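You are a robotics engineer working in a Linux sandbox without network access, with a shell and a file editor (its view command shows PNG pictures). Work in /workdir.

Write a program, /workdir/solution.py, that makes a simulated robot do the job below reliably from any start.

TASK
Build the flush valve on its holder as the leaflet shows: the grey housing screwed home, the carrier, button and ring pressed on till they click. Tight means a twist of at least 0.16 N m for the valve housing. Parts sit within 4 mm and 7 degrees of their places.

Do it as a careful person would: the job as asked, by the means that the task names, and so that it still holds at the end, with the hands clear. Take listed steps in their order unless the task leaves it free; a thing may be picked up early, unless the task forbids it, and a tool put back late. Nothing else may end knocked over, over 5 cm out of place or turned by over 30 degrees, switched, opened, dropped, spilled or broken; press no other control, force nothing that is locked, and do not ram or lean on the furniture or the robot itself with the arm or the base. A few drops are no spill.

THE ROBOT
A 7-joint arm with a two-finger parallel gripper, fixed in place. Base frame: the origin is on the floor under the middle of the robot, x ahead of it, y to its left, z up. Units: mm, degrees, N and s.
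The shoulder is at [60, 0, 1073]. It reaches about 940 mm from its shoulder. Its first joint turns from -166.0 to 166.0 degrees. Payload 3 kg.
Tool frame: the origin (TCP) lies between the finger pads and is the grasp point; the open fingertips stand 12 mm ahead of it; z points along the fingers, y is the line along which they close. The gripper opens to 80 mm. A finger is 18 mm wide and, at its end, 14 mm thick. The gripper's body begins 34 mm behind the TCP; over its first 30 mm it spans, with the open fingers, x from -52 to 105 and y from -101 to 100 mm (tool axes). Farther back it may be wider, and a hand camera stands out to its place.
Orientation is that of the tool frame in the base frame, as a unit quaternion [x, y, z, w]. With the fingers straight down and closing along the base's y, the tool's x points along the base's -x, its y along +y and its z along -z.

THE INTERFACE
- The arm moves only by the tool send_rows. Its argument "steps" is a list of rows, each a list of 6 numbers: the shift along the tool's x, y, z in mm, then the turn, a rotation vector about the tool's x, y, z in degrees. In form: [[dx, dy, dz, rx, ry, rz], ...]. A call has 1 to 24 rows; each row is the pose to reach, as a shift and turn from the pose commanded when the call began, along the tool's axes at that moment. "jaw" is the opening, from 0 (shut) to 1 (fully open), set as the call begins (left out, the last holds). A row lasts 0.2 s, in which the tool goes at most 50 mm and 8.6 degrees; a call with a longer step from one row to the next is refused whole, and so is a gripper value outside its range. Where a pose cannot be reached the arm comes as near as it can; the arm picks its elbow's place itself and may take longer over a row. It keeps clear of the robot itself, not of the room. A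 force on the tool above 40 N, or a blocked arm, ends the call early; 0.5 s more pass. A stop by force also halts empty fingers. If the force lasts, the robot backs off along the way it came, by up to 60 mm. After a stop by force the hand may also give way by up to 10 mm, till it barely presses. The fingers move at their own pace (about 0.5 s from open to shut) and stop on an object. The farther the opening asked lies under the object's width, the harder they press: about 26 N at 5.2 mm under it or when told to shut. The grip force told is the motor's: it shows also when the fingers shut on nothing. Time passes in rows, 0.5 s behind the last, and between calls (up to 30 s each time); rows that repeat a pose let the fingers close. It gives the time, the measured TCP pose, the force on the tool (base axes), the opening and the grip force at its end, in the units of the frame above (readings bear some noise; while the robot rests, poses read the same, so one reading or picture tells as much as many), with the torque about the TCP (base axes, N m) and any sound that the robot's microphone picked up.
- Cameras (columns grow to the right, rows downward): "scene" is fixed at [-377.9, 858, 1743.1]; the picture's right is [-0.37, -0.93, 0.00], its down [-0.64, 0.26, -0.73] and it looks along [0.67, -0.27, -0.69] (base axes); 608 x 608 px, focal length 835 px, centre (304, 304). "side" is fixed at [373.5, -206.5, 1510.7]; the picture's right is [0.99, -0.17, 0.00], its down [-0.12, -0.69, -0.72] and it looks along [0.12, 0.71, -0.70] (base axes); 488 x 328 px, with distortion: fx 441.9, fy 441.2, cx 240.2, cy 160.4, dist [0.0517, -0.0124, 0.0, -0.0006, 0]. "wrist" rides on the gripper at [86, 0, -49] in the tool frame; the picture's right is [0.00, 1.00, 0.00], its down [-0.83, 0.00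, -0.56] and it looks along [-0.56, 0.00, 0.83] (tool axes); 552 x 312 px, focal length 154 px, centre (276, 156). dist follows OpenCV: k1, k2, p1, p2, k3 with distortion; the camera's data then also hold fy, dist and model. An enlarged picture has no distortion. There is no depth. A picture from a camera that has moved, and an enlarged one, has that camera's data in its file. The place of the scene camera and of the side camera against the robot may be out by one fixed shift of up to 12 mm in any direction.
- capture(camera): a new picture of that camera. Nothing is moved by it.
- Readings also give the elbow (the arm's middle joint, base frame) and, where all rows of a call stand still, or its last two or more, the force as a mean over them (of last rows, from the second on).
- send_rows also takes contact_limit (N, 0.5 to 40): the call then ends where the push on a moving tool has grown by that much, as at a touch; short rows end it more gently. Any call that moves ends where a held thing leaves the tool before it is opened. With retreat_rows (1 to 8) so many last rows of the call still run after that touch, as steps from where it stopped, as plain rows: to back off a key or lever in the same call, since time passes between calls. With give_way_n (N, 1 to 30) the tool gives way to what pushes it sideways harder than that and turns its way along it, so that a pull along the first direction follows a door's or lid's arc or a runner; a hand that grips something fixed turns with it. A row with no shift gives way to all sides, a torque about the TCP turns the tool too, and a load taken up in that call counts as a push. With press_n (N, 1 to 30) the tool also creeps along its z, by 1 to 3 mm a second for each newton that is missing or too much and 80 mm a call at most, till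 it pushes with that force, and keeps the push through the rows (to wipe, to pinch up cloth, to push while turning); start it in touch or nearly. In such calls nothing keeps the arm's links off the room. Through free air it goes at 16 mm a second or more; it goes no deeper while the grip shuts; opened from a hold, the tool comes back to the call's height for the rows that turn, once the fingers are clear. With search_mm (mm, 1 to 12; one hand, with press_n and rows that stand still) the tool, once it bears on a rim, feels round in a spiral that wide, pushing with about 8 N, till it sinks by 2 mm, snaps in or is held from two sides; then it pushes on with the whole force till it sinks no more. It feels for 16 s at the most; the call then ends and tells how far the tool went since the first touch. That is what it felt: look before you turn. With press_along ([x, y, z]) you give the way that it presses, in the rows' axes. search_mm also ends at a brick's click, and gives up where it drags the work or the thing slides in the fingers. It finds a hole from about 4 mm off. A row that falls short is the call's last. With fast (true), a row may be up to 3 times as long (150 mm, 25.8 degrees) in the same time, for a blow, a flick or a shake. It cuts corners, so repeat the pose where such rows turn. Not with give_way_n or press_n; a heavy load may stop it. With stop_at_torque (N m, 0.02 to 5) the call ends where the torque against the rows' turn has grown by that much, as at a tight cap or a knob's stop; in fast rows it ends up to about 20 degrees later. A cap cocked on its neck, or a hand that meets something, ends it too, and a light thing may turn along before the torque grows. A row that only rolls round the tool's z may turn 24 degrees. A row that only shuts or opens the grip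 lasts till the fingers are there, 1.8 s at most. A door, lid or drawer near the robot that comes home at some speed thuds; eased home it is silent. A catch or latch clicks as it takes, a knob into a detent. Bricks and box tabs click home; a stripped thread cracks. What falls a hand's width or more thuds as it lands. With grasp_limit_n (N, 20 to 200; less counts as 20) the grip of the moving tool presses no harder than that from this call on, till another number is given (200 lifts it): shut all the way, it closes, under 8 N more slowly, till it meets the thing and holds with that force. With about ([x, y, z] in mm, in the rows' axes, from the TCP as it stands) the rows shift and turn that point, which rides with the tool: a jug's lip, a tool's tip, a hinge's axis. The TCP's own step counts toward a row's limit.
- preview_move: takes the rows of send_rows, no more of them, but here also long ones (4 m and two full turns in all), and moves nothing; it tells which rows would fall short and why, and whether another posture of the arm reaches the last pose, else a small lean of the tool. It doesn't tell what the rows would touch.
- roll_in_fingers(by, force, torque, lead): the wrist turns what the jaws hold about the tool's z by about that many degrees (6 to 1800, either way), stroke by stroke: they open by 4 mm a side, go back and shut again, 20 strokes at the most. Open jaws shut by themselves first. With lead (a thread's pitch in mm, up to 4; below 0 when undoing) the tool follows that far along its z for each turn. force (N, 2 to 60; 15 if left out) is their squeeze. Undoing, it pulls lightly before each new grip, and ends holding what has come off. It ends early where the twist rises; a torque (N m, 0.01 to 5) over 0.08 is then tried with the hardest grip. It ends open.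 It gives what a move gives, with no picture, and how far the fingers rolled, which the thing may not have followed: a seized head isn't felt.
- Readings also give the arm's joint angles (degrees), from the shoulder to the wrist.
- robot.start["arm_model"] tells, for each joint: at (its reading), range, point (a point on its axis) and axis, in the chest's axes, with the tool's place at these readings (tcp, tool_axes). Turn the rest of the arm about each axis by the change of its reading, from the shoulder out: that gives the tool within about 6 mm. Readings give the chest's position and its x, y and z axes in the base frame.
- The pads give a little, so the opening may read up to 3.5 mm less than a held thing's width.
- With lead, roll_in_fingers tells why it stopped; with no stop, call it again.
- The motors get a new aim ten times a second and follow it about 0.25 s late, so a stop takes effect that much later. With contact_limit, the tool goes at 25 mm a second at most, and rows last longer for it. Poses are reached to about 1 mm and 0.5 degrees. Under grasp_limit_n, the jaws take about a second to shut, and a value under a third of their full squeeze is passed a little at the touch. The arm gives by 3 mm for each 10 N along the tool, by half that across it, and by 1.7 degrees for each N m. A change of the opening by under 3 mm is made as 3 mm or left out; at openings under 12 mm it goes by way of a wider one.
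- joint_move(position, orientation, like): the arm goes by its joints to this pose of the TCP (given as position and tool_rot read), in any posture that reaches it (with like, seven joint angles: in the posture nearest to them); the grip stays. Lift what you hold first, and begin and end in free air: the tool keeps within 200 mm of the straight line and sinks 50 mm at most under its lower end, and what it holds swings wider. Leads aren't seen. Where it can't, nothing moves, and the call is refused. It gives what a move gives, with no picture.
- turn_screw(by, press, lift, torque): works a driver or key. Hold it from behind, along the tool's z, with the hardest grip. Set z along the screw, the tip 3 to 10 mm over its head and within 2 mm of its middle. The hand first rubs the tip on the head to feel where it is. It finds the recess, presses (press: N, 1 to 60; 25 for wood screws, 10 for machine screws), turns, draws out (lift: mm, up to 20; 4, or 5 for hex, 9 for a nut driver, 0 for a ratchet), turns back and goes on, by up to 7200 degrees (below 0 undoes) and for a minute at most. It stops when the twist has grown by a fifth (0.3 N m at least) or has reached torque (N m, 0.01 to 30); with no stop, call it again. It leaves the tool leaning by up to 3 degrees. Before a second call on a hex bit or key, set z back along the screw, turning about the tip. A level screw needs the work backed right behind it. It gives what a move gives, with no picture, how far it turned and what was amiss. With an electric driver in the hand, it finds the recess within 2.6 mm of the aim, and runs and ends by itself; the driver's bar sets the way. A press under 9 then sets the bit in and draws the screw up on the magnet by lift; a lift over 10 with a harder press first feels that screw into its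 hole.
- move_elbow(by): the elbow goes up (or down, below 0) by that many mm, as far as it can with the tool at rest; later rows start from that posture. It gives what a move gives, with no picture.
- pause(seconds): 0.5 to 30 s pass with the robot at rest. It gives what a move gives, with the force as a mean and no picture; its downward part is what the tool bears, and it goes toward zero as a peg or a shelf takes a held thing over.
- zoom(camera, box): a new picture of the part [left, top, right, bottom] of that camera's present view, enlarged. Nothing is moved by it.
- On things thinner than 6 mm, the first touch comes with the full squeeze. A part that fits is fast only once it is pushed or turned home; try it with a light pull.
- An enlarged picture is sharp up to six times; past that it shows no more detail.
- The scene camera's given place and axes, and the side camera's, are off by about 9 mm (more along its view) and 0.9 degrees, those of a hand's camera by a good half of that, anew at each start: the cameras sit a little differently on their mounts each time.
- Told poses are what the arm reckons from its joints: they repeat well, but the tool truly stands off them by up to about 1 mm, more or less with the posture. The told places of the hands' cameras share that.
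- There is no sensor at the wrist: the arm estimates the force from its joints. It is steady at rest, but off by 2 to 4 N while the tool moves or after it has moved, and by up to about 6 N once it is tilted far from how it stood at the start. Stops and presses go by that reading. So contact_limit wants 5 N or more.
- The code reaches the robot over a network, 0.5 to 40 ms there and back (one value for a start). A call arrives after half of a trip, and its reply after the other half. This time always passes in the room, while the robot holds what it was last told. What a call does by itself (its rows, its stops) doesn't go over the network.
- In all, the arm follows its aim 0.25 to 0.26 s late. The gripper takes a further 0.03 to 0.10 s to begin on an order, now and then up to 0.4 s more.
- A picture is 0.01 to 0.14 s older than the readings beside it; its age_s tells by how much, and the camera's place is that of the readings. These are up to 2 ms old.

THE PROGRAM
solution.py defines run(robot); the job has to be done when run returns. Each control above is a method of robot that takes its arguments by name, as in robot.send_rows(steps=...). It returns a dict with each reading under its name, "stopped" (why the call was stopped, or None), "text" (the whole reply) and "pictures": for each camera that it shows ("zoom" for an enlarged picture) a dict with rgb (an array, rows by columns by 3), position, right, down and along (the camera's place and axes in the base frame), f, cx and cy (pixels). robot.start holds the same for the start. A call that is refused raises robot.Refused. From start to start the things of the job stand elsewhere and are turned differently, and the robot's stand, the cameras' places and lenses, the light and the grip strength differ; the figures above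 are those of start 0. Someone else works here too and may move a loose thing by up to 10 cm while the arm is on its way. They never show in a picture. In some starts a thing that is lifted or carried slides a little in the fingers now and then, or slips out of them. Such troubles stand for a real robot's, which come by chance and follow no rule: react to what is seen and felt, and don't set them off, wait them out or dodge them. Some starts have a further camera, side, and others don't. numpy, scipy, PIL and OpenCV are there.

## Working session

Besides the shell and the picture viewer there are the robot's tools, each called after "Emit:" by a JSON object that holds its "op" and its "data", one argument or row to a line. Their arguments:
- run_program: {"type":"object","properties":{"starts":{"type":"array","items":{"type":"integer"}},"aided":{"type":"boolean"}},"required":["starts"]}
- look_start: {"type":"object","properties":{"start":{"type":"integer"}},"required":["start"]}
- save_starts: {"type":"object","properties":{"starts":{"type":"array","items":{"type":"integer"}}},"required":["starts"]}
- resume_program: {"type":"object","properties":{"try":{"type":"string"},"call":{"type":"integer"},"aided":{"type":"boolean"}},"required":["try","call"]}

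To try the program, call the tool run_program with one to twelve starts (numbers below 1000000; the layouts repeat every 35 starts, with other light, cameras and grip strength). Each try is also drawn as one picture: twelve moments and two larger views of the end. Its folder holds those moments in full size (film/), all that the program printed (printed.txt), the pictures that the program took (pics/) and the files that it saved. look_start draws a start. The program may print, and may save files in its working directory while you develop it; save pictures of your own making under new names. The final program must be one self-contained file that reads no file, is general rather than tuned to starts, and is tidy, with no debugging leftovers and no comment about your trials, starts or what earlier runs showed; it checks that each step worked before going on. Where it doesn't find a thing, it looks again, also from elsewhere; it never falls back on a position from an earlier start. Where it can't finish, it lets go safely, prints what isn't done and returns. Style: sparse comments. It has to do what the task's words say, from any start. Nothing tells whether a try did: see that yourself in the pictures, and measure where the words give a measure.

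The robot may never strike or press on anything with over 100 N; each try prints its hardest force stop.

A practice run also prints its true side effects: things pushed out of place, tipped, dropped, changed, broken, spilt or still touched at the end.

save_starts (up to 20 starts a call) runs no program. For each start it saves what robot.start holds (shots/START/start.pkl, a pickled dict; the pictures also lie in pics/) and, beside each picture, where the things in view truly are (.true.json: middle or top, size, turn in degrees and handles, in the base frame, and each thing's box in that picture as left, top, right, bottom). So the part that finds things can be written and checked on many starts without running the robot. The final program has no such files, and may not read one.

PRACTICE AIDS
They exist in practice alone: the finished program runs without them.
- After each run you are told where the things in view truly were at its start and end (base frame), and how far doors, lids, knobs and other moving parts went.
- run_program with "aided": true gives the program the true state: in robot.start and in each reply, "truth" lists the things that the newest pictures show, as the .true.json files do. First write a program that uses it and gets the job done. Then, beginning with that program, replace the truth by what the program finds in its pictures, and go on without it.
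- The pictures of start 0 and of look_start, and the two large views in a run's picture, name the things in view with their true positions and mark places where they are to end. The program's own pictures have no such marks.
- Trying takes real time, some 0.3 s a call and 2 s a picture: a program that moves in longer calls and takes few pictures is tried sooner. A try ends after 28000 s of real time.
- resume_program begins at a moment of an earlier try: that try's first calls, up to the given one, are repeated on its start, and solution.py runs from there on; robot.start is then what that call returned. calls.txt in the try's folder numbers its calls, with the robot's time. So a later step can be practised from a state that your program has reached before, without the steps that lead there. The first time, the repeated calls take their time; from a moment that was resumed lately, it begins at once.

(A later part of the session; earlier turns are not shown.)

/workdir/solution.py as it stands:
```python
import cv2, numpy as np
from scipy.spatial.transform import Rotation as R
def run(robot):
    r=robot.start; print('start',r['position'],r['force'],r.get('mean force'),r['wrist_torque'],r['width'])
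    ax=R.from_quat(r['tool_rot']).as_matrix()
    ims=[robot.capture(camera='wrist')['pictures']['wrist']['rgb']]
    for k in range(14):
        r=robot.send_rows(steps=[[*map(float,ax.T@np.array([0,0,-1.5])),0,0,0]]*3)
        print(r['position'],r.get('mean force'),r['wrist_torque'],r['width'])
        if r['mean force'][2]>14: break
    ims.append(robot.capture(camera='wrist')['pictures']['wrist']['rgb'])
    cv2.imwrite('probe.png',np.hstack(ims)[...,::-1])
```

```bash
cd /workdir && cat mk.sh && wc -l src/*.py && cat src/g_job.py
```

```text
#!/bin/bash
if [ "$1" = final ]; then cat src/[a-g]_*.py > solution.py
elif [ "$1" = dev ]; then cat src/[a-g]_*.py dbg.py dbg_job.py > solution.py
elif [ "$1" = drop ]; then (cat src/[a-g]_*.py dbg.py dbg_job.py; echo "NDROP=$2"; cat dbg_drop.py) > solution.py
else cat src/[a-g]_*.py dbg.py dbg_job.py $1 > solution.py; fi
python3 -m py_compile solution.py; python3 -m pyflakes solution.py 2>/dev/null | grep -v redefinition
   64 src/a_base.py
  301 src/b_vision.py
   38 src/c_parts.py
  292 src/c_survey.py
  148 src/d_arm.py
  202 src/e_hand.py
  228 src/f_look.py
  534 src/g_job.py
 1807 total


# ---------------------------------------------------------------- the job

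class Step(NamedTuple):
    tip: float      # the fingertips' height over the part's foot, in the grip
    width: float    # the part's width there
    onto: str       # the built part that it is aimed at
    entry: float    # its foot's height over the base's foot where it meets the stack
    home: float     # and where it ends
    bite: float     # how far it has to be on before it may be let go
    push: float     # N, in the grip
    face: float     # the height of the face that fingertips can press on
    spread: float   # their opening for that


STEPS = {'seal': Step(1.5, 46, 'base', 70, 24, 5, 27, 8, 15),
         'pipe': Step(120, 26, 'seal', 70, 32, 15, 20, 150, 0),
         'blue': Step(30, 47, 'pipe', 182, 36, 20, 12, 40, 31),
         'housing': Step(64, 58, 'pipe', 182, 12, 99, 22, 100, 36),
         'green': Step(15, 42, 'pipe', 182, 112, 15, 12, 26, 31),
         'carrier': Step(25.3, 10, 'pipe', 182, 166, 6, 27, 23, 18),
         'button': Step(3, 23, 'carrier', 199.6, 189, 4, 27, 17.4, 0),
         'ring': Step(3, 50, 'carrier', 206.4, 189, 5, 27, 13, 29)}
FLOATS = ('blue', 'green')
CLICKING = ('carrier', 'button', 'ring')
FINGERTIP = 12.0
GIVE = 0.3          # mm per N along the tool


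def opening_for(body):
    return min(80, (STEPS[body.name].width if body.axis[2] > 0.75 else 2 * body.shape.radius) + 24)


def lean_left(body, axes):
    """How far a low part would still lean if it were taken so and set down again."""
    x, _, z = body.axis @ axes
    tilt = (np.degrees(np.arctan2(x, -z)) + 110) % 360 - 110
    return max(tilt - 42, -20 - tilt, 0)


def standing_grips(body, outward):
    """Grips round a part whose axis is about plumb: (cost, TCP, axes, whether it can go on the stack so)."""
    step, upright = STEPS[body.name], body.axis[2] > 0
    if body.name == 'housing':
        for yaw in range(0, 360, 15):
            yield 0, body.at(76 if upright else 24), hand(yaw, 90 if upright else 60), upright
        return
    standing = body if upright else body.flipped
    tip = step.tip if upright else body.shape.height - 7
    for yaw, tilt in product(outward + np.arange(0, 360, 15), (0, 12, -12, -18, 24, -24, 33, -33, 40, 50, 60)):
        axes = swing(UP, standing.axis) @ hand(yaw, tilt)
        pad = vec(-np.clip(tilt / 5, -9, 9), 0, FINGERTIP)
        tcp = standing.at(tip + (9 - abs(pad[0])) * np.sin(np.radians(abs(tilt)))) - axes @ pad
        yield abs(tilt) / 4 * upright, tcp, axes, upright and tilt == 0
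        if tilt == 40:
            yield 20, tcp - step.width / 10 * heading(yaw), axes, False


def lying_grips(body):
    """Grips round a part that lies on its side."""
    palm, tall = [part[4:] for part in hand_boxes(80)], body.name in LYING
    shares = {0.76: 0, 0.66: 2, 0.87: 3, 0.09: 6, 0.5: 9, 0.3: 9} if tall else {0.61 if body.name == 'carrier' else 0.5: 0}
    tilts = range(-45, 46, 15) if tall else range(-36, 64, 6)
    for way, tilt, roll, share, back in product((1, -1), tilts, range(-14, 15, 7), shares, (0, 5) if tall else (0, 4, 8)):
        axes = turn(body.axis * roll) @ hand(bearing(way * body.axis), tilt)
        tcp = body.at(share * body.shape.height) - back * axes[:, 2]
        if box_gap((body.skin - tcp) @ axes, palm) > 3:
            direct = body.name == 'housing' and way == 1 and share > 0.6 and angle(body.axis, axes[:, 0]) < 9
            yield shares[share] + (abs(tilt) / 4 + 5 * (way < 0)) * tall + abs(roll) / 3 + back / 2, tcp, axes, direct


def grasps(body, outward, table):
    """Options (cost, [hover, grip], the part with the end up that is to be up, whether it can go on the stack so)."""
    options, standing = [], abs(body.axis[2]) > 0.75
    for part in (body, body.flipped) if body.name in EITHER_WAY_UP else (body,):
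        if body.name in EITHER_WAY_UP and part.axis[2] < -0.75:
            continue
        for cost, tcp, axes, direct in standing_grips(part, outward) if standing else lying_grips(part):
            lowest = tcp[2] + FINGERTIP * axes[2, 2] - np.abs(axes[2, :2]) @ (9, opening_for(part) / 2 + 14)
            if lowest > table + 0.6:
                cost += 25 * (not direct) + lean_left(part, axes) * (body.name not in LYING)
                hover = tcp - (45 if standing and body.name != 'housing' else 65) * axes[:, 2]
                options.append((cost, [(hover, axes), (tcp, axes)], part, direct))
    return options


def along_with(pose, old, new):
    """The pose that stands to the new body as this one does to the old."""
    rot = swing(old.axis, new.axis)
    return new.middle + rot @ (pose[0] - old.middle), rot @ pose[1]


def carrying(load, foot, yaw, axis=UP):
    """The hand's pose, heading about yaw, that gives the load that foot and axis."""
    axes = swing(hand(yaw) @ load.axis, axis) @ hand(yaw)
    return foot - axes @ load.foot, axes


def resting(load, spot, yaw, lean, drop):
    """The hand's pose that has the load over the spot, leaning so far toward yaw, drop above the table."""
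    body = Body(load.name, spot, leaning(yaw, lean))
    foot = spot - flat(body.middle - spot) + (spot[2] + drop - body.skin[:, 2].min()) * UP
    return carrying(load, foot, yaw, body.axis)


def releases(load):
    """Ways (cost, lean, drop) to let go of the load over the table, best first: the hand cannot lie flat on it."""
    middles, halves = (part[4:] for part in hand_boxes(80))
    ways, lying = [], LYING.get(load.name)
    for lean in (0, lying, -lying)[load.name == 'housing':] if lying else range(-120, 121, 5):
        tcp, axes = resting(load, np.zeros(3), 0, lean, 0)
        lowest = min((middles @ axes[2] - halves @ np.abs(axes[2])).min() - 5.2,
                     *[-back * axes[2, 2] - radius - 12 for back, radius in WRIST])
        drop = max(-tcp[2] - lowest, 0)
        if axes[2, 2] < 0.1 and angle(hand(0) @ load.axis, leaning(0, lean)) < 100 and not (lying and drop):
            ways.append((abs(lean) / 10 + max(abs(lean) - 25, 0) / 2 + drop / 3, lean, drop))
    return sorted(ways)


class Job:
    def __init__(self, robot):
        self.arm = Arm(robot)
        self.room, self.lookout = self.arm.room, Lookout(self.arm)
        self.done, self.cleared = [], []
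        self.clicks = 0

    def build(self):
        self.lookout.explore()
        for name in ORDER[2:]:
            self.persist(self.bring_out, name)
        for name in ORDER:
            self.persist(self.add, name)
            self.done.append(name)

    def persist(self, action, name):
        """Does something with a part; after a mishap gets clear, finds what is missing and tries again."""
        for attempt in range(9):
            try:
                if attempt:
                    self.back_off()
                load = self.arm.load
                if load is not None and (load.name != name or action != self.add or attempt % 2 == 0):
                    self.set_down()
                if self.arm.load is None and self.lookout.missing():
                    self.seek(name)
                return action(name)
            except (Mishap, self.arm.robot.Refused) as mishap:
                print(f'{LABELS[name]}: {mishap}')
        raise DeadEnd(f'the {LABELS[name]} could not be fitted')

    def add(self, name):
        if name not in self.room.built:
            if self.arm.load is None:
                self.fetch(name)
            self.put_on(name)
        if name == 'housing':
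            self.screw()
        else:
            self.seat(name)

    def level(self, height, over=None):
        """The point at that height over the base's foot, on the stack's axis or over a given point."""
        base = self.room.built['base'].foot
        return flat(base if over is None else over) + (base[2] + height) * UP

    def stack_top(self):
        return max(body.top[2] for body in self.room.built.values())

    # -------- taking a part

    def seek(self, name):
        """Finds what is missing: on the stack if it was lost there, else on the table."""
        lookout, where = self.lookout, self.arm.tcp
        due = name == ORDER[len(self.done)] and name in lookout.missing()
        if due and np.linalg.norm(flat(where - self.level(0))) < 60 and self.inspect(name) is None:
            lookout.locate(name, flat(self.level(0)) + self.stack_top() * UP)
        for point in (where, self.level(0)):
            lookout.search_table(point)
            if name not in lookout.missing() or due and self.inspect(name) is not None:
                return
        raise DeadEnd(f'the {LABELS[name]} is nowhere to be seen')

    def grasps(self, name):
        if name not in self.room.loose:
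            raise Mishap(f'the {LABELS[name]} is missing')
        body = self.room.loose[name]
        return grasps(body, self.lookout.toward(body.middle), self.room.table)

    def opening(self, name):
        body = self.room.loose[name]
        return opening_for(body.flipped if name in EITHER_WAY_UP and body.axis[2] < 0 else body)

    def best_grasp(self, name, cloud):
        return self.room.choose(self.grasps(name), hand_boxes(self.opening(name)), cloud, self.arm.q)

    def bring_out(self, name):
        """While the holder is bare, moves the part if the stack would later be in the way of taking it."""
        earlier = ORDER[:ORDER.index(name)]
        stack = np.vstack([Body(other, self.level(STEPS[other].home)).skin for other in earlier])
        swollen = [stack + 12 * way for way in (UP, *map(heading, (0, 90, 180, 270)))]
        later = self.best_grasp(name, np.vstack([self.room.cloud(*ORDER), *swollen]))
        if later is None or not later[0][3] and self.best_grasp(name, self.room.cloud(name)):
            self.clear_way(name)
            self.grasp(name)
            self.set_down()

    def clear_way(self, name):
        """Moves the loose parts that leave no way to take this one."""
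        room = self.room
        while self.best_grasp(name, room.cloud(name)) is None:
            free = self.best_grasp(name, room.cloud(*room.loose))
            if free is None or len(self.cleared) > 12:
                raise Mishap('it is out of reach')
            tcp, axes = map(np.array, zip(*free[0][1]))
            q, boxes = room.chain.solve(tcp, axes, free[1])[0], hand_boxes(self.opening(name))
            other = min(set(room.loose) - {name}, key=lambda n: room.gaps(q, boxes, room.loose[n].skin).min())
            self.cleared.append(other)
            self.grasp(other)
            self.set_down()

    def fetch(self, name):
        """Takes the part, setting it down in a better place first if it cannot be taken the right way."""
        for _ in range(5):
            self.clear_way(name)
            if self.grasp(name):
                return
            self.set_down()
        raise Mishap('no good grip was found')

    def sight(self, body, reach):
        """The loose part as a close look shows it."""
        self.arm.rest()
        view, others = self.arm.close_up(body, reach), self.room.bodies(body.name)
        seen, share = slide([view], search(view, body, reach, others)[0], others)
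        if share < 0.5:
            del self.room.loose[body.name]
            raise Mishap('it is not where it was')
        self.room.loose[body.name] = seen
        return seen

    def grasp(self, name):
        """Takes the part off the table; tells whether it can go on the stack in that grip."""
        arm = self.arm
        _, (hover, grip), body, direct = arm.go(self.grasps(name), self.opening(name), without=[name])
        self.lookout.check_around()
        seen = self.sight(body, 12)
        arm.move(*along_with(hover, body, seen))
        arm.move(*along_with(grip, body, seen), step=4, contact_limit=12)
        seen = self.sight(seen, 4)
        arm.settle(*along_with(grip, body, seen))
        opening = arm.width
        arm.shut(seen)
        del self.room.loose[name]
        if not -6 < arm.width - STEPS[name].width < 3 and direct or not 3 < arm.width < opening - 5:
            arm.jaws(opening)
            raise Mishap('the fingers did not close on it rightly')
        arm.move(arm.tcp + 40 * UP, step=8)
        self.check_load()
        return direct

    def check_load(self):
        """Measures how the part sits in the fingers.

        Its distance shows poorly in one picture, so within that doubt it is taken to have slid downward."""
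        arm = self.arm
        arm.rest()
        view, held, y = arm.close_up(arm.held, 10), arm.held, arm.axes[:, 1]
        pivot = np.clip((arm.tcp - held.foot) @ held.axis, 3, (STEPS[held.name].tip + held.shape.height) / 2)
        held = held.shifted(y * ((arm.tcp - held.at(pivot)) @ y))
        ray = unit(held.middle - view.eye)
        side = np.cross(y, ray)
        slope, doubt = ray[2] * side[2] / (side[2] ** 2 + 0.03), 45 / held.shape.extent
        leans = np.arange(0, 24, 60 / held.shape.extent)
        for stray, needed in ((1.4, 0.8), (9.1, 0.6)):
            guesses = [(search(view, held.turned(turn(y * lean) @ held.axis, pivot), (9.8, stray),
                               plane=(side + slope * ray, ray)), lean) for lean in np.r_[leans, -leans[1:]]]
            seen = max(guesses, key=lambda guess: guess[0][1] - 0.004 * abs(guess[1]))[0][0]
            seen, share = fit([view], seen, shift=(3, 1, 3), lean=2, axes=arm.axes, pivot=pivot)
            if share > needed:
                shift = seen.at(pivot) - held.at(pivot)
                seen = seen.shifted(ray * np.clip(slope * (shift @ side) - shift @ ray, -doubt, doubt))
                arm.load = seen.seen_from(view.tcp, view.axes)
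                return
        raise Mishap('it cannot be made out in the fingers')

    def free_spots(self):
        """Places on the table within easy reach, clear of things, of the ways to them and of the stack's far side."""
        room, base = self.room, self.level(0)
        way = np.arange(0, 260, 20)[:, None]
        lanes = [base + way * heading(self.lookout.toward(base))]
        lanes += [body.middle - way * heading(self.lookout.toward(body.middle)) for body in room.loose.values()]
        spots = self.lookout.places(15, 60)
        space, lane, stack = (cKDTree(points[:, :2]).query(spots[:, :2])[0]
                              for points in (room.cloud(), np.vstack(lanes), lanes[0]))
        radius = np.linalg.norm((spots - room.chain.shoulder)[:, :2], axis=1)
        merit = (np.minimum(space, 120) + np.minimum(lane, 110) / 2 + np.minimum(stack, 190) / 2
                 + np.minimum(inset(self.lookout.outline, spots), 170) / 2 - np.abs(radius - 580) / 5)
        return spots[peaks(np.where(space > 55, merit, -999), spots, 60, 6)]

    def set_down(self):
        """Puts the load on a free place: the housing lying, the others as nearly upright as the grip allows."""
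        arm, load = self.arm, self.arm.load
        options = [(cost + 2 * rank, [resting(load, spot, yaw, lean, drop + h) for h in (70, 0.2)], (spot, yaw, lean, drop))
                   for (rank, spot), yaw, (cost, lean, drop)
                   in product(enumerate(self.free_spots()), range(0, 360, 20), releases(load)[:9:2])]
        spot, yaw, lean, drop = arm.go(options)[2]
        try:
            self.check_load()
        except Mishap:
            if arm.load is None:
                raise
        low = resting(arm.load, spot, yaw, lean, drop + 8)
        if arm.follow(line(arm.tcp, arm.axes, *low, 4), contact_limit=12):
            self.room.fixed.append(Body('housing', spot).skin)
            raise Mishap('something is in the way on the table')
        arm.settle(*low)
        self.lower(arm.tcp[2] - (8 if drop else 18), 5, step=1.0)
        body = arm.held
        arm.jaws(min(arm.width + 26, 80))
        arm.move(arm.tcp + (50 * UP if drop else -50 * arm.axes[:, 2]), step=10)
        if drop < 2 and abs(lean) in (0, LYING.get(load.name)):
            body = body.turned(leaning(yaw, lean), body.shape.height / 2)
            self.room.loose[load.name] = body.shifted((spot[2] - body.skin[:, 2].min()) * UP)
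        self.lookout.search_table(spot)

    # -------- putting it on

    def lower(self, lowest, limit, step=1.5, quick_to=None):
        """Creeps down to a height, or till the push reaches the limit or there is a click; then takes the push off.

        Gives the height reached."""
        arm = self.arm
        arm.rest()
        free, clicks = arm.force[2], arm.clicks
        if quick_to is not None and quick_to < arm.tcp[2]:
            arm.follow(line(arm.tcp, arm.axes, flat(arm.tcp) + quick_to * UP, arm.axes, 2), contact_limit=9)
        for _ in range(int(max(arm.tcp[2] - lowest, 0) / step) + 12):
            if arm.tcp[2] < lowest + step / 2 or arm.nudge(-step * UP):
                break
            if arm.force[2] - free > limit or arm.clicks > clicks:
                break
        reached, push = arm.tcp[2], arm.force[2] - free
        if push > 4:
            arm.nudge(UP * push * GIVE * (0.5 + 0.5 * abs(arm.axes[2, 2])))
        return reached

    def aim(self, name):
        """Where the top of a built part is, as seen from here."""
        arm, body = self.arm, self.room.built[name]
        others = self.room.bodies(name) + [arm.held] * (arm.load is not None)
        view = arm.close_up(body, 6, low=max(body.shape.height - 30, 0) * (name == 'pipe'))
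        seen, share = slide([view], search(view, body, 4, others)[0], others)
        if share < 0.5:
            raise Mishap(f'the {LABELS[name]} cannot be made out on the holder')
        return seen.top

    def put_on(self, name):
        arm, step = self.arm, STEPS[name]
        over = self.room.built[step.onto].top
        end = step.home
        if name in FLOATS:
            end = max(end, step.entry - 31 - (arm.tcp - arm.held.foot) @ arm.held.axis)
        options = [(0, [carrying(arm.load, self.level(h, over), yaw) for h in (step.entry + 40, end)], yaw)
                   for yaw in range(0, 360, 15)]
        yaw = arm.go(options, without=self.room.built)[2]
        self.check_load()
        arm.settle(*carrying(arm.load, self.level(step.entry + 40, over), yaw))
        over = (over + self.level(0)) / 2 if name == 'housing' else self.aim(step.onto)
        arm.settle(*carrying(arm.load, self.level(step.entry + 4, over), yaw))
        if name == 'housing':
            pipe_under_lid = carrying(arm.load, self.level(step.entry - 90, over), yaw)
            arm.move(*pipe_under_lid, step=2, contact_limit=9)
            arm.settle(*pipe_under_lid)
        above = arm.tcp[2] - arm.held.foot[2]
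        if name in FLOATS:
            end = max(step.home, step.entry - 31 - above)
        floor = self.level(end)[2] + above
        self.clicks = arm.clicks
        spare = 24 if name == 'housing' else 0 if end > step.home else -6
        reached = self.lower(floor + spare, step.push, quick_to=floor + 7 if name in ('pipe', *FLOATS) else None)
        if reached - floor > step.entry - end - step.bite:
            raise Mishap('it does not go on')
        if name == 'housing':
            self.lower(floor - 6, 4)    # only lightly onto its thread
        self.room.built[name] = Body(name, self.level(step.home, over))
        arm.release(min(step.width + 24, 80))
        self.withdraw()

    def withdraw(self):
        """Takes the open hand, or the held part, off the stack."""
        arm = self.arm
        if arm.load is None and arm.axes[2, 2] > -0.7:
            away = arm.tcp - 70 * arm.axes[:, 2], arm.axes
            if all(arm.follow(line(arm.tcp, arm.axes, *away, 4), contact_limit=15) for _ in range(8)):
                raise Mishap('a finger is caught on the stack')
        else:
            lowest = arm.tcp[2] - FINGERTIP if arm.load is None else arm.held.foot[2]
            arm.move(arm.tcp + max(self.stack_top() + 33 - lowest, 0) * UP, step=8)

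    def back_off(self):
        """Gets the hand clear of what it was working on."""
        arm = self.arm
        arm.rest()
        if arm.load is None and arm.width < 60 and arm.squeeze > 5:
            arm.jaws(min(arm.width + 20, 80))
        if self.room.built and np.linalg.norm(flat(arm.tcp - self.level(0))) < 40:
            self.withdraw()
        elif arm.tcp[2] < self.room.table + 200:
            arm.move(arm.tcp + 40 * (UP if arm.load else -arm.axes[:, 2]), step=8)

    # -------- seating it

    def inspect(self, name):
        """Looks for the part on the stack; gives how far it is over its place there, or None."""
        arm, room, step = self.arm, self.room, STEPS[name]
        over = room.built[step.onto].top if step.home > 100 else self.level(0)
        home = Body(name, self.level(step.home, over))
        others = room.bodies(name)
        tcp = flat(over) + (max(self.stack_top(), home.top[2]) + 45) * UP
        if np.linalg.norm(arm.tcp - tcp) > 12 or arm.axes[2, 2] > -0.98:
            arm.go([(0, [(tcp, hand(yaw))]) for yaw in range(0, 360, 15)], 80)
        arm.rest()
        room.built.pop(name, None)
        for rise, lean in ((0, 0), (step.entry - step.home, 0), (step.entry - step.home, 12)):
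            view = arm.close_up(home, 6, high=home.shape.height + rise + 6)
            guesses = [search(view, home.shifted(h * UP).turned(leaning(yaw, lean), 4), 2.5, others)
                       for h in np.arange(0, rise + 1, 3) for yaw in range(0, 360, 45 if lean else 360)]
            seen = max(guesses, key=lambda pair: pair[1])[0]
            seen, share = fit([view], seen, others, shift=(1, 1, 3), lean=1 + lean / 2)
            if share > 0.55:
                room.built[name] = Body(name, self.level(step.home, over if lean else seen.top))
                return seen.foot[2] - home.foot[2]
        return None

    def seat(self, name):
        """Sees that the part is down in its place, pressing it there if it is a push fit or has stuck."""
        arm, step = self.arm, STEPS[name]
        for attempt in range(3):
            high = self.inspect(name)
            if high is None:
                raise Mishap('it is not on the holder')
            if high < 3 and name != 'seal' and (name not in CLICKING or arm.clicks > self.clicks):
                return
            high = self.press(name, high, 29 + 2 * attempt)
            if high < 2.5 and (name not in CLICKING or arm.clicks > self.clicks or attempt == 2):
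                return
        raise Mishap('it does not go home')

    def press(self, name, high, force):
        """Presses the part down with the fingertips; gives how far over its place it then is."""
        arm, step = self.arm, STEPS[name]
        home = self.room.built[name].at(step.face) + FINGERTIP * UP
        lowest = max(home[2] - 4, self.stack_top() - 31)
        if abs(arm.width - step.spread) > 1:
            arm.jaws(step.spread)
        arm.settle(flat(home) + arm.tcp[2] * UP, hand(bearing(arm.axes[:, 0])))
        reached = self.lower(lowest, force, quick_to=max(home[2] + high + 5, lowest))
        self.withdraw()
        return reached - home[2]

    def screw(self):
        """Turns the housing home, stroke by stroke, from the side."""
        arm, room = self.arm, self.room
        centre = self.level(STEPS['housing'].home + 78)

        def pose(yaw, back=3.0, sink=0.0):
            return centre - back * heading(yaw) - sink * UP, hand(yaw, 90)

        def stroke(to, pace, back, sink, **options):
            now = to + (bearing(arm.axes[:, 2]) - to + 180) % 360 - 180
            shares = np.linspace(0, 1, int(abs(to - now) / pace) + 2)[1:]
            arm.follow([pose(now + (to - now) * k, back, sink * k) for k in shares], **options)
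            return abs((bearing(arm.axes[:, 2]) - now + 180) % 360 - 180)

        options = [((70 - span) / 4, [pose(yaw, 70)] + [pose(yaw - k * span / 2) for k in range(3)], (yaw, yaw - span))
                   for yaw in range(0, 360, 10) for span in (70, 50, 30)]
        first, last = arm.go(options, 80, without=room.built)[2]
        arm.move(*pose(first), step=8, contact_limit=12)
        heights, firm = [self.housing_height()], 0
        for _ in range(int(1500 / (first - last))):
            arm.settle(*pose(first))
            arm.jaws(0, grasp_limit_n=22)
            arm.rest()
            if abs(arm.width - STEPS['housing'].width) > 5:
                del room.built['housing']
                break
            turned = stroke(last, 4, 3, 1, stop_at_torque=0.6)
            firm = firm + 1 if arm.stopped and (turned < 30 or not firm) else 0
            arm.release(80)
            stroke(first, 5, 9, 0)
            heights.append(self.housing_height())
            strokes = int(250 / (first - last)) + 1
            still = len(heights) > strokes and heights[-strokes - 1] < heights[-1] + 0.4
            if heights[-1] < 2.2 and (firm >= 2 or still):
                self.withdraw()
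                return
            if firm >= 4:
                break
        arm.release(80)
        raise Mishap('it does not screw home')

    def housing_height(self):
        """How far the housing stands over its place, seen from the side; endless if it is not seen near it."""
        home, others = Body('housing', self.level(STEPS['housing'].home)), self.room.bodies('housing')
        self.arm.rest()
        view = self.arm.close_up(home, 6, low=50, high=116)
        seen = max((search(view, home.shifted(h * UP), 1.5, others) for h in range(0, 14)), key=lambda pair: pair[1])[0]
        seen, share = fit([view], seen, others, shift=(0.3, 0.3, 3))
        return seen.foot[2] - home.foot[2] if share > 0.5 else np.inf

    def leave(self):
        """Puts down what is held and takes the hand well clear."""
        for _ in range(3):
            try:
                self.back_off()
                if self.arm.load is not None:
                    self.set_down()
                tcp = self.lookout.out_at(self.lookout.toward(self.arm.tcp), 430) + 380 * UP
                self.arm.go([(0, [(tcp, hand(yaw))]) for yaw in range(0, 360, 30)], 80)
                return
            except (Mishap, self.arm.robot.Refused) as mishap:
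                print(f'while leaving: {mishap}')


def run(robot):
    job = Job(robot)
    try:
        job.build()
    except Exception as trouble:
        print(f'{trouble}. Not done: ' + ', '.join(LABELS[name] for name in ORDER if name not in job.done))
    else:
        print('The flush valve is built.')
    job.leave()
```

```bash
cd /workdir && cat src/f_look.py src/e_hand.py
```

```text
# ---------------------------------------------------------------- knowing the table

# Views of the base: the camera's heading against facing the robot, the hand's tilt, the base's place in the tool frame.
HIGH_VIEWS = [(0, 0, (0, 0, 160)), (-85, 0, (60, 0, 160)), (85, 0, (-10, 0, 160)), (160, 0, (50, 30, 160))]
CLOSE_VIEWS = [(160, 35, (20, 0, 90)), (85, 0, (20, 0, 75)), (60, 40, (0, 0, 90)), (0, 0, (0, 0, 75)), (-75, 40, (0, 0, 90))]
# Further overviews: degrees aside, distance from the shoulder, the camera's heading against facing the robot.
VANTAGES = [(-28, 560, 25), (28, 560, -25), (-55, 500, 25), (55, 500, -25), (0, 380, 0), (-20, 700, 60), (20, 700, -60)]
PLAINEST_FIRST = ['blue', 'green', 'seal', 'housing', 'pipe', 'carrier', 'ring', 'button']
ORDER = ['seal', 'pipe', 'blue', 'housing', 'green', 'carrier', 'button', 'ring']


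def up_to(yaw, reach=180, step=15):
    """Headings round yaw, each with a small cost for straying from it."""
    return [(abs(d) / 10, yaw + d) for d in np.arange(-reach, reach + 1, step)]


class Lookout:
    """Finds the holder, the leaflet and the parts, and learns how the camera sits on the hand."""

    def __init__(self, arm):
        self.arm, self.room = arm, arm.room
        self.sights = []
        self.colour = self.outline = self.board = None

    def toward(self, point):
        return bearing(point - self.arm.chain.shoulder)

    def out_at(self, toward, radius):
        return flat(self.arm.chain.shoulder) + radius * heading(toward) + self.room.table * UP

    def overview(self, toward, radius=470, turned=0):
        tcp = self.out_at(toward, radius) + 370 * UP
        self.arm.go([(cost, [(tcp, hand(yaw))]) for cost, yaw in up_to(toward + 180 + turned, 30)], 80)
        return self.arm.panorama()

    def places(self, step, margin):
        points = grid(self.arm.chain.shoulder, 1000, step, self.room.table).reshape(-1, 3)
        points = points[np.linalg.norm(points - self.arm.chain.shoulder, axis=1) < 1020]
        points = points[inset(self.outline, points) > margin]
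        if self.board is not None:
            points = points[cKDTree(self.board[:, :2]).query(points[:, :2], distance_upper_bound=12)[0] > 12]
        return points

    def explore(self):
        scene = self.arm.robot.start['pictures']['scene']
        eye, along = vec(*scene['position']), vec(*scene['along'])
        aim = self.toward(eye + along * (self.room.table - eye[2]) / along[2])
        for aside in (0, 25, -25, 60, -60):
            views = [self.overview(aim + aside)]
            base = self.find_holder(views[0], aim + aside)
            if base is not None and self.calibrate(base, HIGH_VIEWS):
                break
        else:
            raise DeadEnd('the holder was not found')
        toward = self.toward(self.room.built['base'].foot)
        views += [self.overview(toward + aside) for aside in (-24, 24)]
        self.map_furniture(Survey(views, self.room.table, self.colour), toward)
        self.find_parts(views)
        self.search_table(self.room.built['base'].foot)
        self.calibrate(self.room.built['base'], CLOSE_VIEWS)

    def missing(self):
        return [name for name in ORDER if name not in self.room.loose and name not in self.room.built]

    def search_table(self, point):
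        """Looks from one place after another, round the point, till no part is missing."""
        room, tried = self.room, []
        radius = np.clip(np.linalg.norm(flat(point - self.arm.chain.shoulder)) - 70, 400, 640)
        try:
            for aside, radius, turned in [(0, radius, 0), *VANTAGES]:
                if not self.missing():
                    break
                room.unexplored = TALLEST
                try:
                    survey = self.survey([self.overview(self.toward(point) + aside, radius, turned)])
                except NoWay:
                    continue
                for name in sorted(self.missing(), key=PLAINEST_FIRST.index):
                    room.unexplored = max(2 * SHAPES[other].extent for other in self.missing())
                    clues = (clue for clue in survey.clues(name, self.free_places(name), self.outline, point)
                             if all(other != name or np.linalg.norm(clue - old) > 14 for other, old in tried))
                    for clue in islice(clues, 4):
                        tried.append((name, clue))
                        if self.locate(name, clue):
                            survey.cover(room.loose[name].skin)
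                            break
        finally:
            room.unexplored = 0.0

    def locate(self, name, point):
        """Looks closely at a point from three sides; puts the part into the room if it lies there."""
        arm, room, extent = self.arm, self.room, SHAPES[name].extent
        views, yaws, reach = [], [], 13 + extent / 3
        for _ in range(3):
            options = []
            for yaw, lift, (tilt, ahead) in product(range(0, 360, 20), range(0, 241, 40), ((0, 10), (0, -50), (25, 0))):
                apart = min([angle(heading(yaw), heading(other)) for other in yaws] + [90])
                tcp = point + lift * UP - hand(yaw, tilt) @ vec(ahead, 0, 60 + extent)
                if apart > 35:
                    hidden = any(body.hides(point[None], tcp + hand(yaw, tilt) @ EYE)[0] for body in room.built.values())
                    cost = (90 - apart) / 3 + lift / 8 + (tilt - ahead) / 10 + 30 * hidden
                    options.append((cost, [(tcp, hand(yaw, tilt))], yaw))
            with suppress(NoWay):
                yaws.append(arm.go(options)[2])
                arm.rest()
                views.append(arm.close_up(Body(name, point), extent + reach - SHAPES[name].radius, -extent, extent))
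        if len(views) < 2:
            return False
        score, body = any_pose(views, name, point, room.bodies(), room.table, self.colour)
        if score > 0.58:
            room.loose[name] = body
        return score > 0.58

    def forget_moved(self, survey, names):
        """Takes out of the room those parts whose places the views show bare."""
        for body in [body for body in self.room.loose.values() if body.name in names]:
            paint, others = body.placed(body.shape.paint), self.room.bodies(body.name)
            signs = [survey.amount(sign_of(body.name), paint, [k]) > 0.2 or search(view, body, 4, others)[1] > 0.45
                     for k, view in enumerate(survey.views)
                     if view.shows(paint, others).mean() > 0.9 and np.linalg.norm(body.middle - view.eye) < 600]
            if signs and not any(signs):
                del self.room.loose[body.name]

    def check_around(self):
        """Makes sure that the tall parts in view stand where they stood."""
        tall = [name for name in ('pipe', 'housing', 'blue') if name in self.room.loose]
        if tall:
            self.forget_moved(Survey([self.arm.view(self.arm.capture())], self.room.table, self.colour), tall)
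        for name in tall:
            if name not in self.room.loose:
                raise Mishap(f'the {LABELS[name]} is not where it was')

    def find_holder(self, view, toward):
        centre = self.out_at(toward, 620)
        self.colour = np.median(lookup(view.log, view.project(grid(centre, 150, 8, centre[2]).reshape(-1, 3))), 0)
        survey = Survey([view], self.room.table, self.colour)
        self.map_furniture(survey, toward)
        found = survey.find('base', self.places(5, 50) + BLOCK[2] * UP)
        return found[0][1] if found and found[0][0] > 0.5 else None

    def map_furniture(self, survey, toward):
        """The table's outline, the leaflet and, once the base is known, the block under it."""
        centre = self.out_at(toward, 620)
        self.outline = survey.table_outline(centre)
        edge, yaw, score = survey.leaflet(self.out_at(toward, 750), toward)
        self.room.fixed, self.board = [], None
        if score > 0.6:
            height = np.hypot(*LEAFLET[1:])
            along, up = rectangle(LEAFLET[0] + 10, height + 6, 12)
            self.board = leaflet_points(edge, yaw, along, up + height / 2)
            self.room.fixed.append(self.board)
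            survey.cover(self.board)
        if 'base' in self.room.built:
            base = self.room.built['base']
            yaw = survey.block_yaw(base)
            for length, width, depth in ((*BLOCK[:2], 0), (*BLOCK[:2], 10), (BLOCK[0] + 44, 24, 12)):
                x, y = rectangle(length, width, 10)
                self.room.fixed.append(base.foot + np.outer(x, heading(yaw)) + np.outer(y, heading(yaw + 90)) - depth * UP)

    def calibrate(self, base, poses):
        """Looks at the base from several sides; solves for its place and the camera's mount together."""
        first = not self.sights
        for turned, tilt, at in poses:
            options = [(cost + abs(tilt - t) / 2, [(base.at(24) + lift * UP - hand(yaw, t) @ vec(*at), hand(yaw, t))])
                       for cost, yaw in up_to(self.toward(base.foot) + 180 + turned, 60)
                       for t in {tilt, tilt / 2} for lift in (0, 30, 60)]
            with suppress(NoWay):
                self.arm.go([(cost + option[0][0][2] / 8, option) for cost, option in options], 80)
                self.arm.rest()
                view = self.arm.close_up(base, 28 if first else 6)
                seen, merit = search(view, base, 30 if first else 5, self.room.loose.values(), step=1.2)
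                if merit > 0.4:
                    self.sights.append((view, slide([view], seen, self.room.loose.values())[0]))
        if len(self.sights) < 3:
            self.sights = []
            return False
        views = [view for view, _ in self.sights]
        if first:
            base = self.agree(base)
        x, share = adjust([(view, 0, self.room.loose.values()) for view in views], lambda x: [base.shifted(x)],
                          [20, 20, 20 if len(views) > 4 else 2], [8, 8, 8, 1, 1, 1])
        self.room.built['base'] = base.shifted(x)
        self.room.table = self.room.built['base'].foot[2] - BLOCK[2]
        for name, body in self.room.loose.items():
            self.room.loose[name] = body.shifted(x[2] * UP)
        return share > 0.6

    def agree(self, base):
        """A first mount and base that put the base where each view alone found it."""
        marks = hoops([(36, 8), (2, 70)], 40)
        spread = vec(30, 30, 2, 8, 8, 8, 1, 1, 1)

        def misses(x):
            return np.concatenate([x / spread] + [
                (view.project(base.shifted(x[:3]).placed(marks), x[3:]) - view.project(seen.placed(marks))).ravel()
                * 200 / view.f for view, seen in self.sights])

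        x = least_squares(misses, np.zeros(9), loss='soft_l1').x
        self.arm.mount[:] = x[3:]
        return base.shifted(x[:3])

    def survey(self, views):
        """A survey of the views, with the known things that are still there left out of it."""
        survey = Survey(views, self.room.table, self.colour)
        self.forget_moved(survey, ORDER)
        for points in [body.skin for body in self.room.bodies()] + [self.board] * (self.board is not None):
            survey.cover(points)
        return survey

    def free_places(self, name):
        places = self.places(2.5 if name in CHROME else 5, 5)
        for other in self.room.bodies():
            places = places[np.linalg.norm((places - other.middle)[:, :2], axis=1) > other.shape.radius + 8]
        return places

    def find_parts(self, views):
        """Puts into the room the parts that the views show as they were laid out: upright, the housing lying."""
        survey = self.survey(views)
        for name in PLAINEST_FIRST:
            axes = [heading(h) for h in range(0, 360, 15)] if name == 'housing' else [UP]
            score, body = (survey.find(name, self.free_places(name), axes) + [(0, None)])[0]
            if score > (0.33 if name == 'button' else 0.48):
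                if name == 'housing':
                    body = right_way_round(min(views, key=lambda v: np.linalg.norm(v.eye - body.middle)), body)
                self.room.loose[name] = body
                survey.cover(body.skin)


class Mishap(Exception):
    """Something went wrong that looking and trying again may mend."""


class NoWay(Mishap):
    """The arm cannot get to a place."""


class DeadEnd(Exception):
    """The job cannot go on."""


def line(p0, r0, p1, r1, step):
    w = Rotation.from_matrix(r0.T @ r1).as_rotvec(degrees=True)
    n = int(max(1, np.ceil(np.linalg.norm(p1 - p0) / step), np.ceil(np.linalg.norm(w) / 7)))
    return [(p0 + (p1 - p0) * k / n, r0 @ turn(w * k / n)) for k in range(1, n + 1)]


class Arm:
    """Moves, readings and pictures. load is the held part, in the tool frame."""

    def __init__(self, robot):
        self.robot, self.chain = robot, Chain(robot.start)
        self.room = Room(self.chain)
        self.mount = np.zeros(6)
        self.load, self.grip, self.clicks = None, 0.0, 0
        self.read(robot.start)

    def read(self, reply):
        self.tcp, self.axes = vec(*reply['position']), Rotation.from_quat(reply['tool_rot']).as_matrix()
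        self.q, self.width, self.squeeze = vec(*reply['joint angles']), reply['width'], reply['finger_force']
        self.force = vec(*reply.get('mean force', reply['force']))
        self.clicks += str(reply.get('heard', '')).count('snap')
        self.stopped = reply['stopped']
        if self.load is not None and (self.width < self.grip - 5 or 'left the tool' in (self.stopped or '')):
            name, self.load = self.load.name, None
            raise Mishap(f'the {LABELS[name]} slipped out of the fingers')
        return self.stopped

    @property
    def held(self):
        return self.load.moved(self.tcp, self.axes)

    def send(self, rows, **options):
        return self.read(self.robot.send_rows(steps=[[float(x) for x in row] for row in rows], **options))

    def follow(self, poses, **options):
        """Goes through the poses, a row each; gives why it stopped, or None."""
        for i in range(0, len(poses), 24):
            rows = [[*self.axes.T @ (p - self.tcp), *Rotation.from_matrix(self.axes.T @ r).as_rotvec(degrees=True)]
                    for p, r in poses[i:i + 24]]
            if self.send(rows, **options):
                return self.stopped
        return None

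    def move(self, tcp, axes=None, step=25.0, **options):
        """A straight move that is to meet nothing."""
        if self.follow(line(self.tcp, self.axes, tcp, self.axes if axes is None else axes, step), **options):
            raise Mishap(f'a move was cut short: {self.stopped}')

    def settle(self, tcp, axes):
        """Moves to the pose and takes out what error is left."""
        for _ in range(4):
            self.move(tcp, axes)
            if np.linalg.norm(self.tcp - tcp) < 0.35:
                break

    def nudge(self, shift):
        return self.send([[*self.axes.T @ shift, 0, 0, 0]] * 3)

    def rest(self):
        self.read(self.robot.pause(seconds=0.5))

    def jaws(self, opening, **options):
        self.load = None
        self.send([[0] * 6] * 2, jaw=float(np.clip(opening / 80, 0, 1)), **options)

    def release(self, opening):
        """Opens by a little first, so that a pad caught on a fixed part does not jerk the arm."""
        self.jaws(self.width + 8, grasp_limit_n=200)
        self.jaws(opening)

    def shut(self, body, **options):
        self.jaws(0, **options)
        self.rest()
        self.load, self.grip = body.seen_from(self.tcp, self.axes), self.width

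    def span(self, a, b):
        """Postures from a to b, a row apart."""
        fine = np.linspace(a, b, 60)
        tcp, tool = self.chain.forward(fine)[:2]
        turns = np.degrees(Rotation.from_matrix(tool[1:] @ tool[:-1].transpose(0, 2, 1)).magnitude())
        steps = np.linalg.norm(np.diff(tcp, axis=0), axis=1) / (40 if self.load is None else 22)
        rows = np.r_[0, np.cumsum(np.maximum(np.maximum(steps, turns / 7), np.abs(b - a).max() / 59 / 8) + 1e-9)]
        return a + (b - a) * np.interp(np.linspace(0, rows[-1], int(rows[-1]) + 2), rows, np.linspace(0, 1, 60))[:, None]

    def route(self, goal):
        """Postures up, across and down to the goal, no higher than it takes to clear everything."""
        boxes, cloud = hand_boxes(self.width, self.load), self.room.cloud()
        ends = np.array([self.q, goal])
        tcp, tool = self.chain.forward(ends)[:2]
        least = np.minimum(self.room.gaps(ends, boxes, cloud) - 3, 6)
        routes = []
        tallest = max([self.room.table, *[body.skin[:, 2].max() for body in self.room.loose.values()]])
        for height in np.arange(max(tcp[:, 2].min(), tallest + 25), self.room.table + 520, 25):
            for inward in (0.0, 0.5):
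                rise = np.maximum(height - tcp[:, 2:], 0)
                aside = inward * rise * unit((self.chain.shoulder - tcp) * (1, 1, 0))
                high = self.chain.solve(tcp + rise * UP + aside, tool, ends, rounds=20)[0]
                legs = [self.span(self.q, high[0]), self.span(*high), self.span(high[1], goal)]
                up, over, down = (self.room.gaps(leg, boxes, cloud).min() for leg in legs)
                routes.append((min(up - least[0], over - 28, down - least[1]), legs))
                if routes[-1][0] > 0:
                    break
            if routes[-1][0] > 0:
                break
        spare, legs = max(routes, key=lambda route: route[0])
        if spare < -3:
            raise NoWay('there is no clear way for the arm')
        return legs

    def travel(self, goal):
        """Rows leave the elbow to the arm, so on the way across its posture is set right every few rows."""
        for stride in (12, 4, 2):
            up, over, down = self.route(goal)
            self.trace(up)
            try:
                for i in range(0, len(over) - 1, stride):
                    self.trace(over[i:i + stride + 1], exact=True)
            except self.robot.Refused:
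                continue
            return self.trace(down)
        raise NoWay('the arm finds no way there')

    def trace(self, path, exact=False):
        """Takes the tool along a path of postures; with exact, the elbow too is brought to the last one."""
        if np.abs(path[-1] - path[0]).max() < 0.3:
            return
        tcp, tool = self.chain.forward(path)[:2]
        poses = line(self.tcp, self.axes, tcp[1], tool[1], 45) + list(zip(tcp[2:], tool[2:]))
        if not self.follow(poses) and exact and np.abs(self.q - path[-1]).max() > 12:
            self.read(self.robot.joint_move(position=tcp[-1].tolist(), like=path[-1].tolist(),
                                            orientation=Rotation.from_matrix(tool[-1]).as_quat().tolist()))
        if self.stopped:
            raise Mishap(f'a move was cut short: {self.stopped}')

    def go(self, options, opening=None, without=()):
        """Travels to the first pose of the best option, and gives that option."""
        opening = self.width if opening is None else opening
        choice = self.room.choose(options, hand_boxes(opening), self.room.cloud(*without), self.q)
        if choice is None:
            raise NoWay('no pose there is within reach and clear')
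        if self.load is None and abs(opening - self.width) > 3:
            self.rise_clear(opening)
            self.jaws(opening)
        self.travel(choice[1])
        return choice[0]

    def rise_clear(self, opening):
        """Rises till the fingers have room to go to that opening."""
        lifts = np.arange(0, 200, 10)[:, None] * UP
        tools = np.tile(self.axes, (len(lifts), 1, 1))
        gaps = np.min([self.room.hand_gaps(self.tcp + lifts, tools, hand_boxes(width), self.room.cloud())
                       for width in np.linspace(self.width, opening, 3)], 0)
        if gaps[0] < 5:
            self.move(self.tcp + lifts[np.argmax(gaps > 5)])

    def view(self, picture):
        told = np.column_stack([picture['right'], picture['down'], picture['along']]) @ EYE_AXES.T
        axes = Rotation.from_matrix([told, self.axes]).mean().as_matrix()
        return View(picture, (self.tcp + picture['position'] - axes @ EYE) / 2, axes, self.width, self.mount)

    def capture(self):
        self.rest()
        return self.robot.capture(camera='wrist')['pictures']['wrist']

    def zoom(self, box):
        return self.robot.zoom(camera='wrist', box=[int(round(x)) for x in box])['pictures']['zoom']

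    def close_up(self, body, margin, low=0.0, high=None):
        """The wrist camera's view, enlarged on the body, or on its axis between two heights."""
        whole = self.view(self.robot.start['pictures']['wrist'])
        whole.tcp, whole.axes = self.tcp, self.axes
        hull = hoops([(body.shape.radius + margin, h) for h in (low, high or body.shape.height)], 12)
        uv = np.clip(whole.project(body.placed(hull)), 0, whole.size)
        half = whole.size * np.clip((np.ptp(uv, axis=0) / whole.size).max() + 0.02, 1 / 6, 0.999) / 2
        middle = np.clip((uv.min(0) + uv.max(0)) / 2, half, whole.size - half)
        return self.view(self.zoom([*(middle - half), *(middle + half)]))

    def panorama(self):
        """The whole view at three times the size, put together from enlarged pictures ahead of the fingers."""
        whole = self.capture()
        rows, cols = whole['rgb'].shape[:2]
        rgb = cv2.resize(whole['rgb'], None, fx=3, fy=3, interpolation=cv2.INTER_CUBIC)
        for top in (0, rows):
            for left in (0, cols, 2 * cols):
                tile = self.zoom(vec(left, top, left + cols, top + rows) / 3)['rgb']
                patch = rgb[top:top + rows, left:left + cols]
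                patch[:] = np.clip(cv2.resize(tile, (cols, rows)) * (patch.mean((0, 1)) / tile.mean((0, 1))), 0, 255)
        return self.view({**whole, 'rgb': rgb, **{key: 3 * whole[key] for key in ('f', 'cx', 'cy')}})
```

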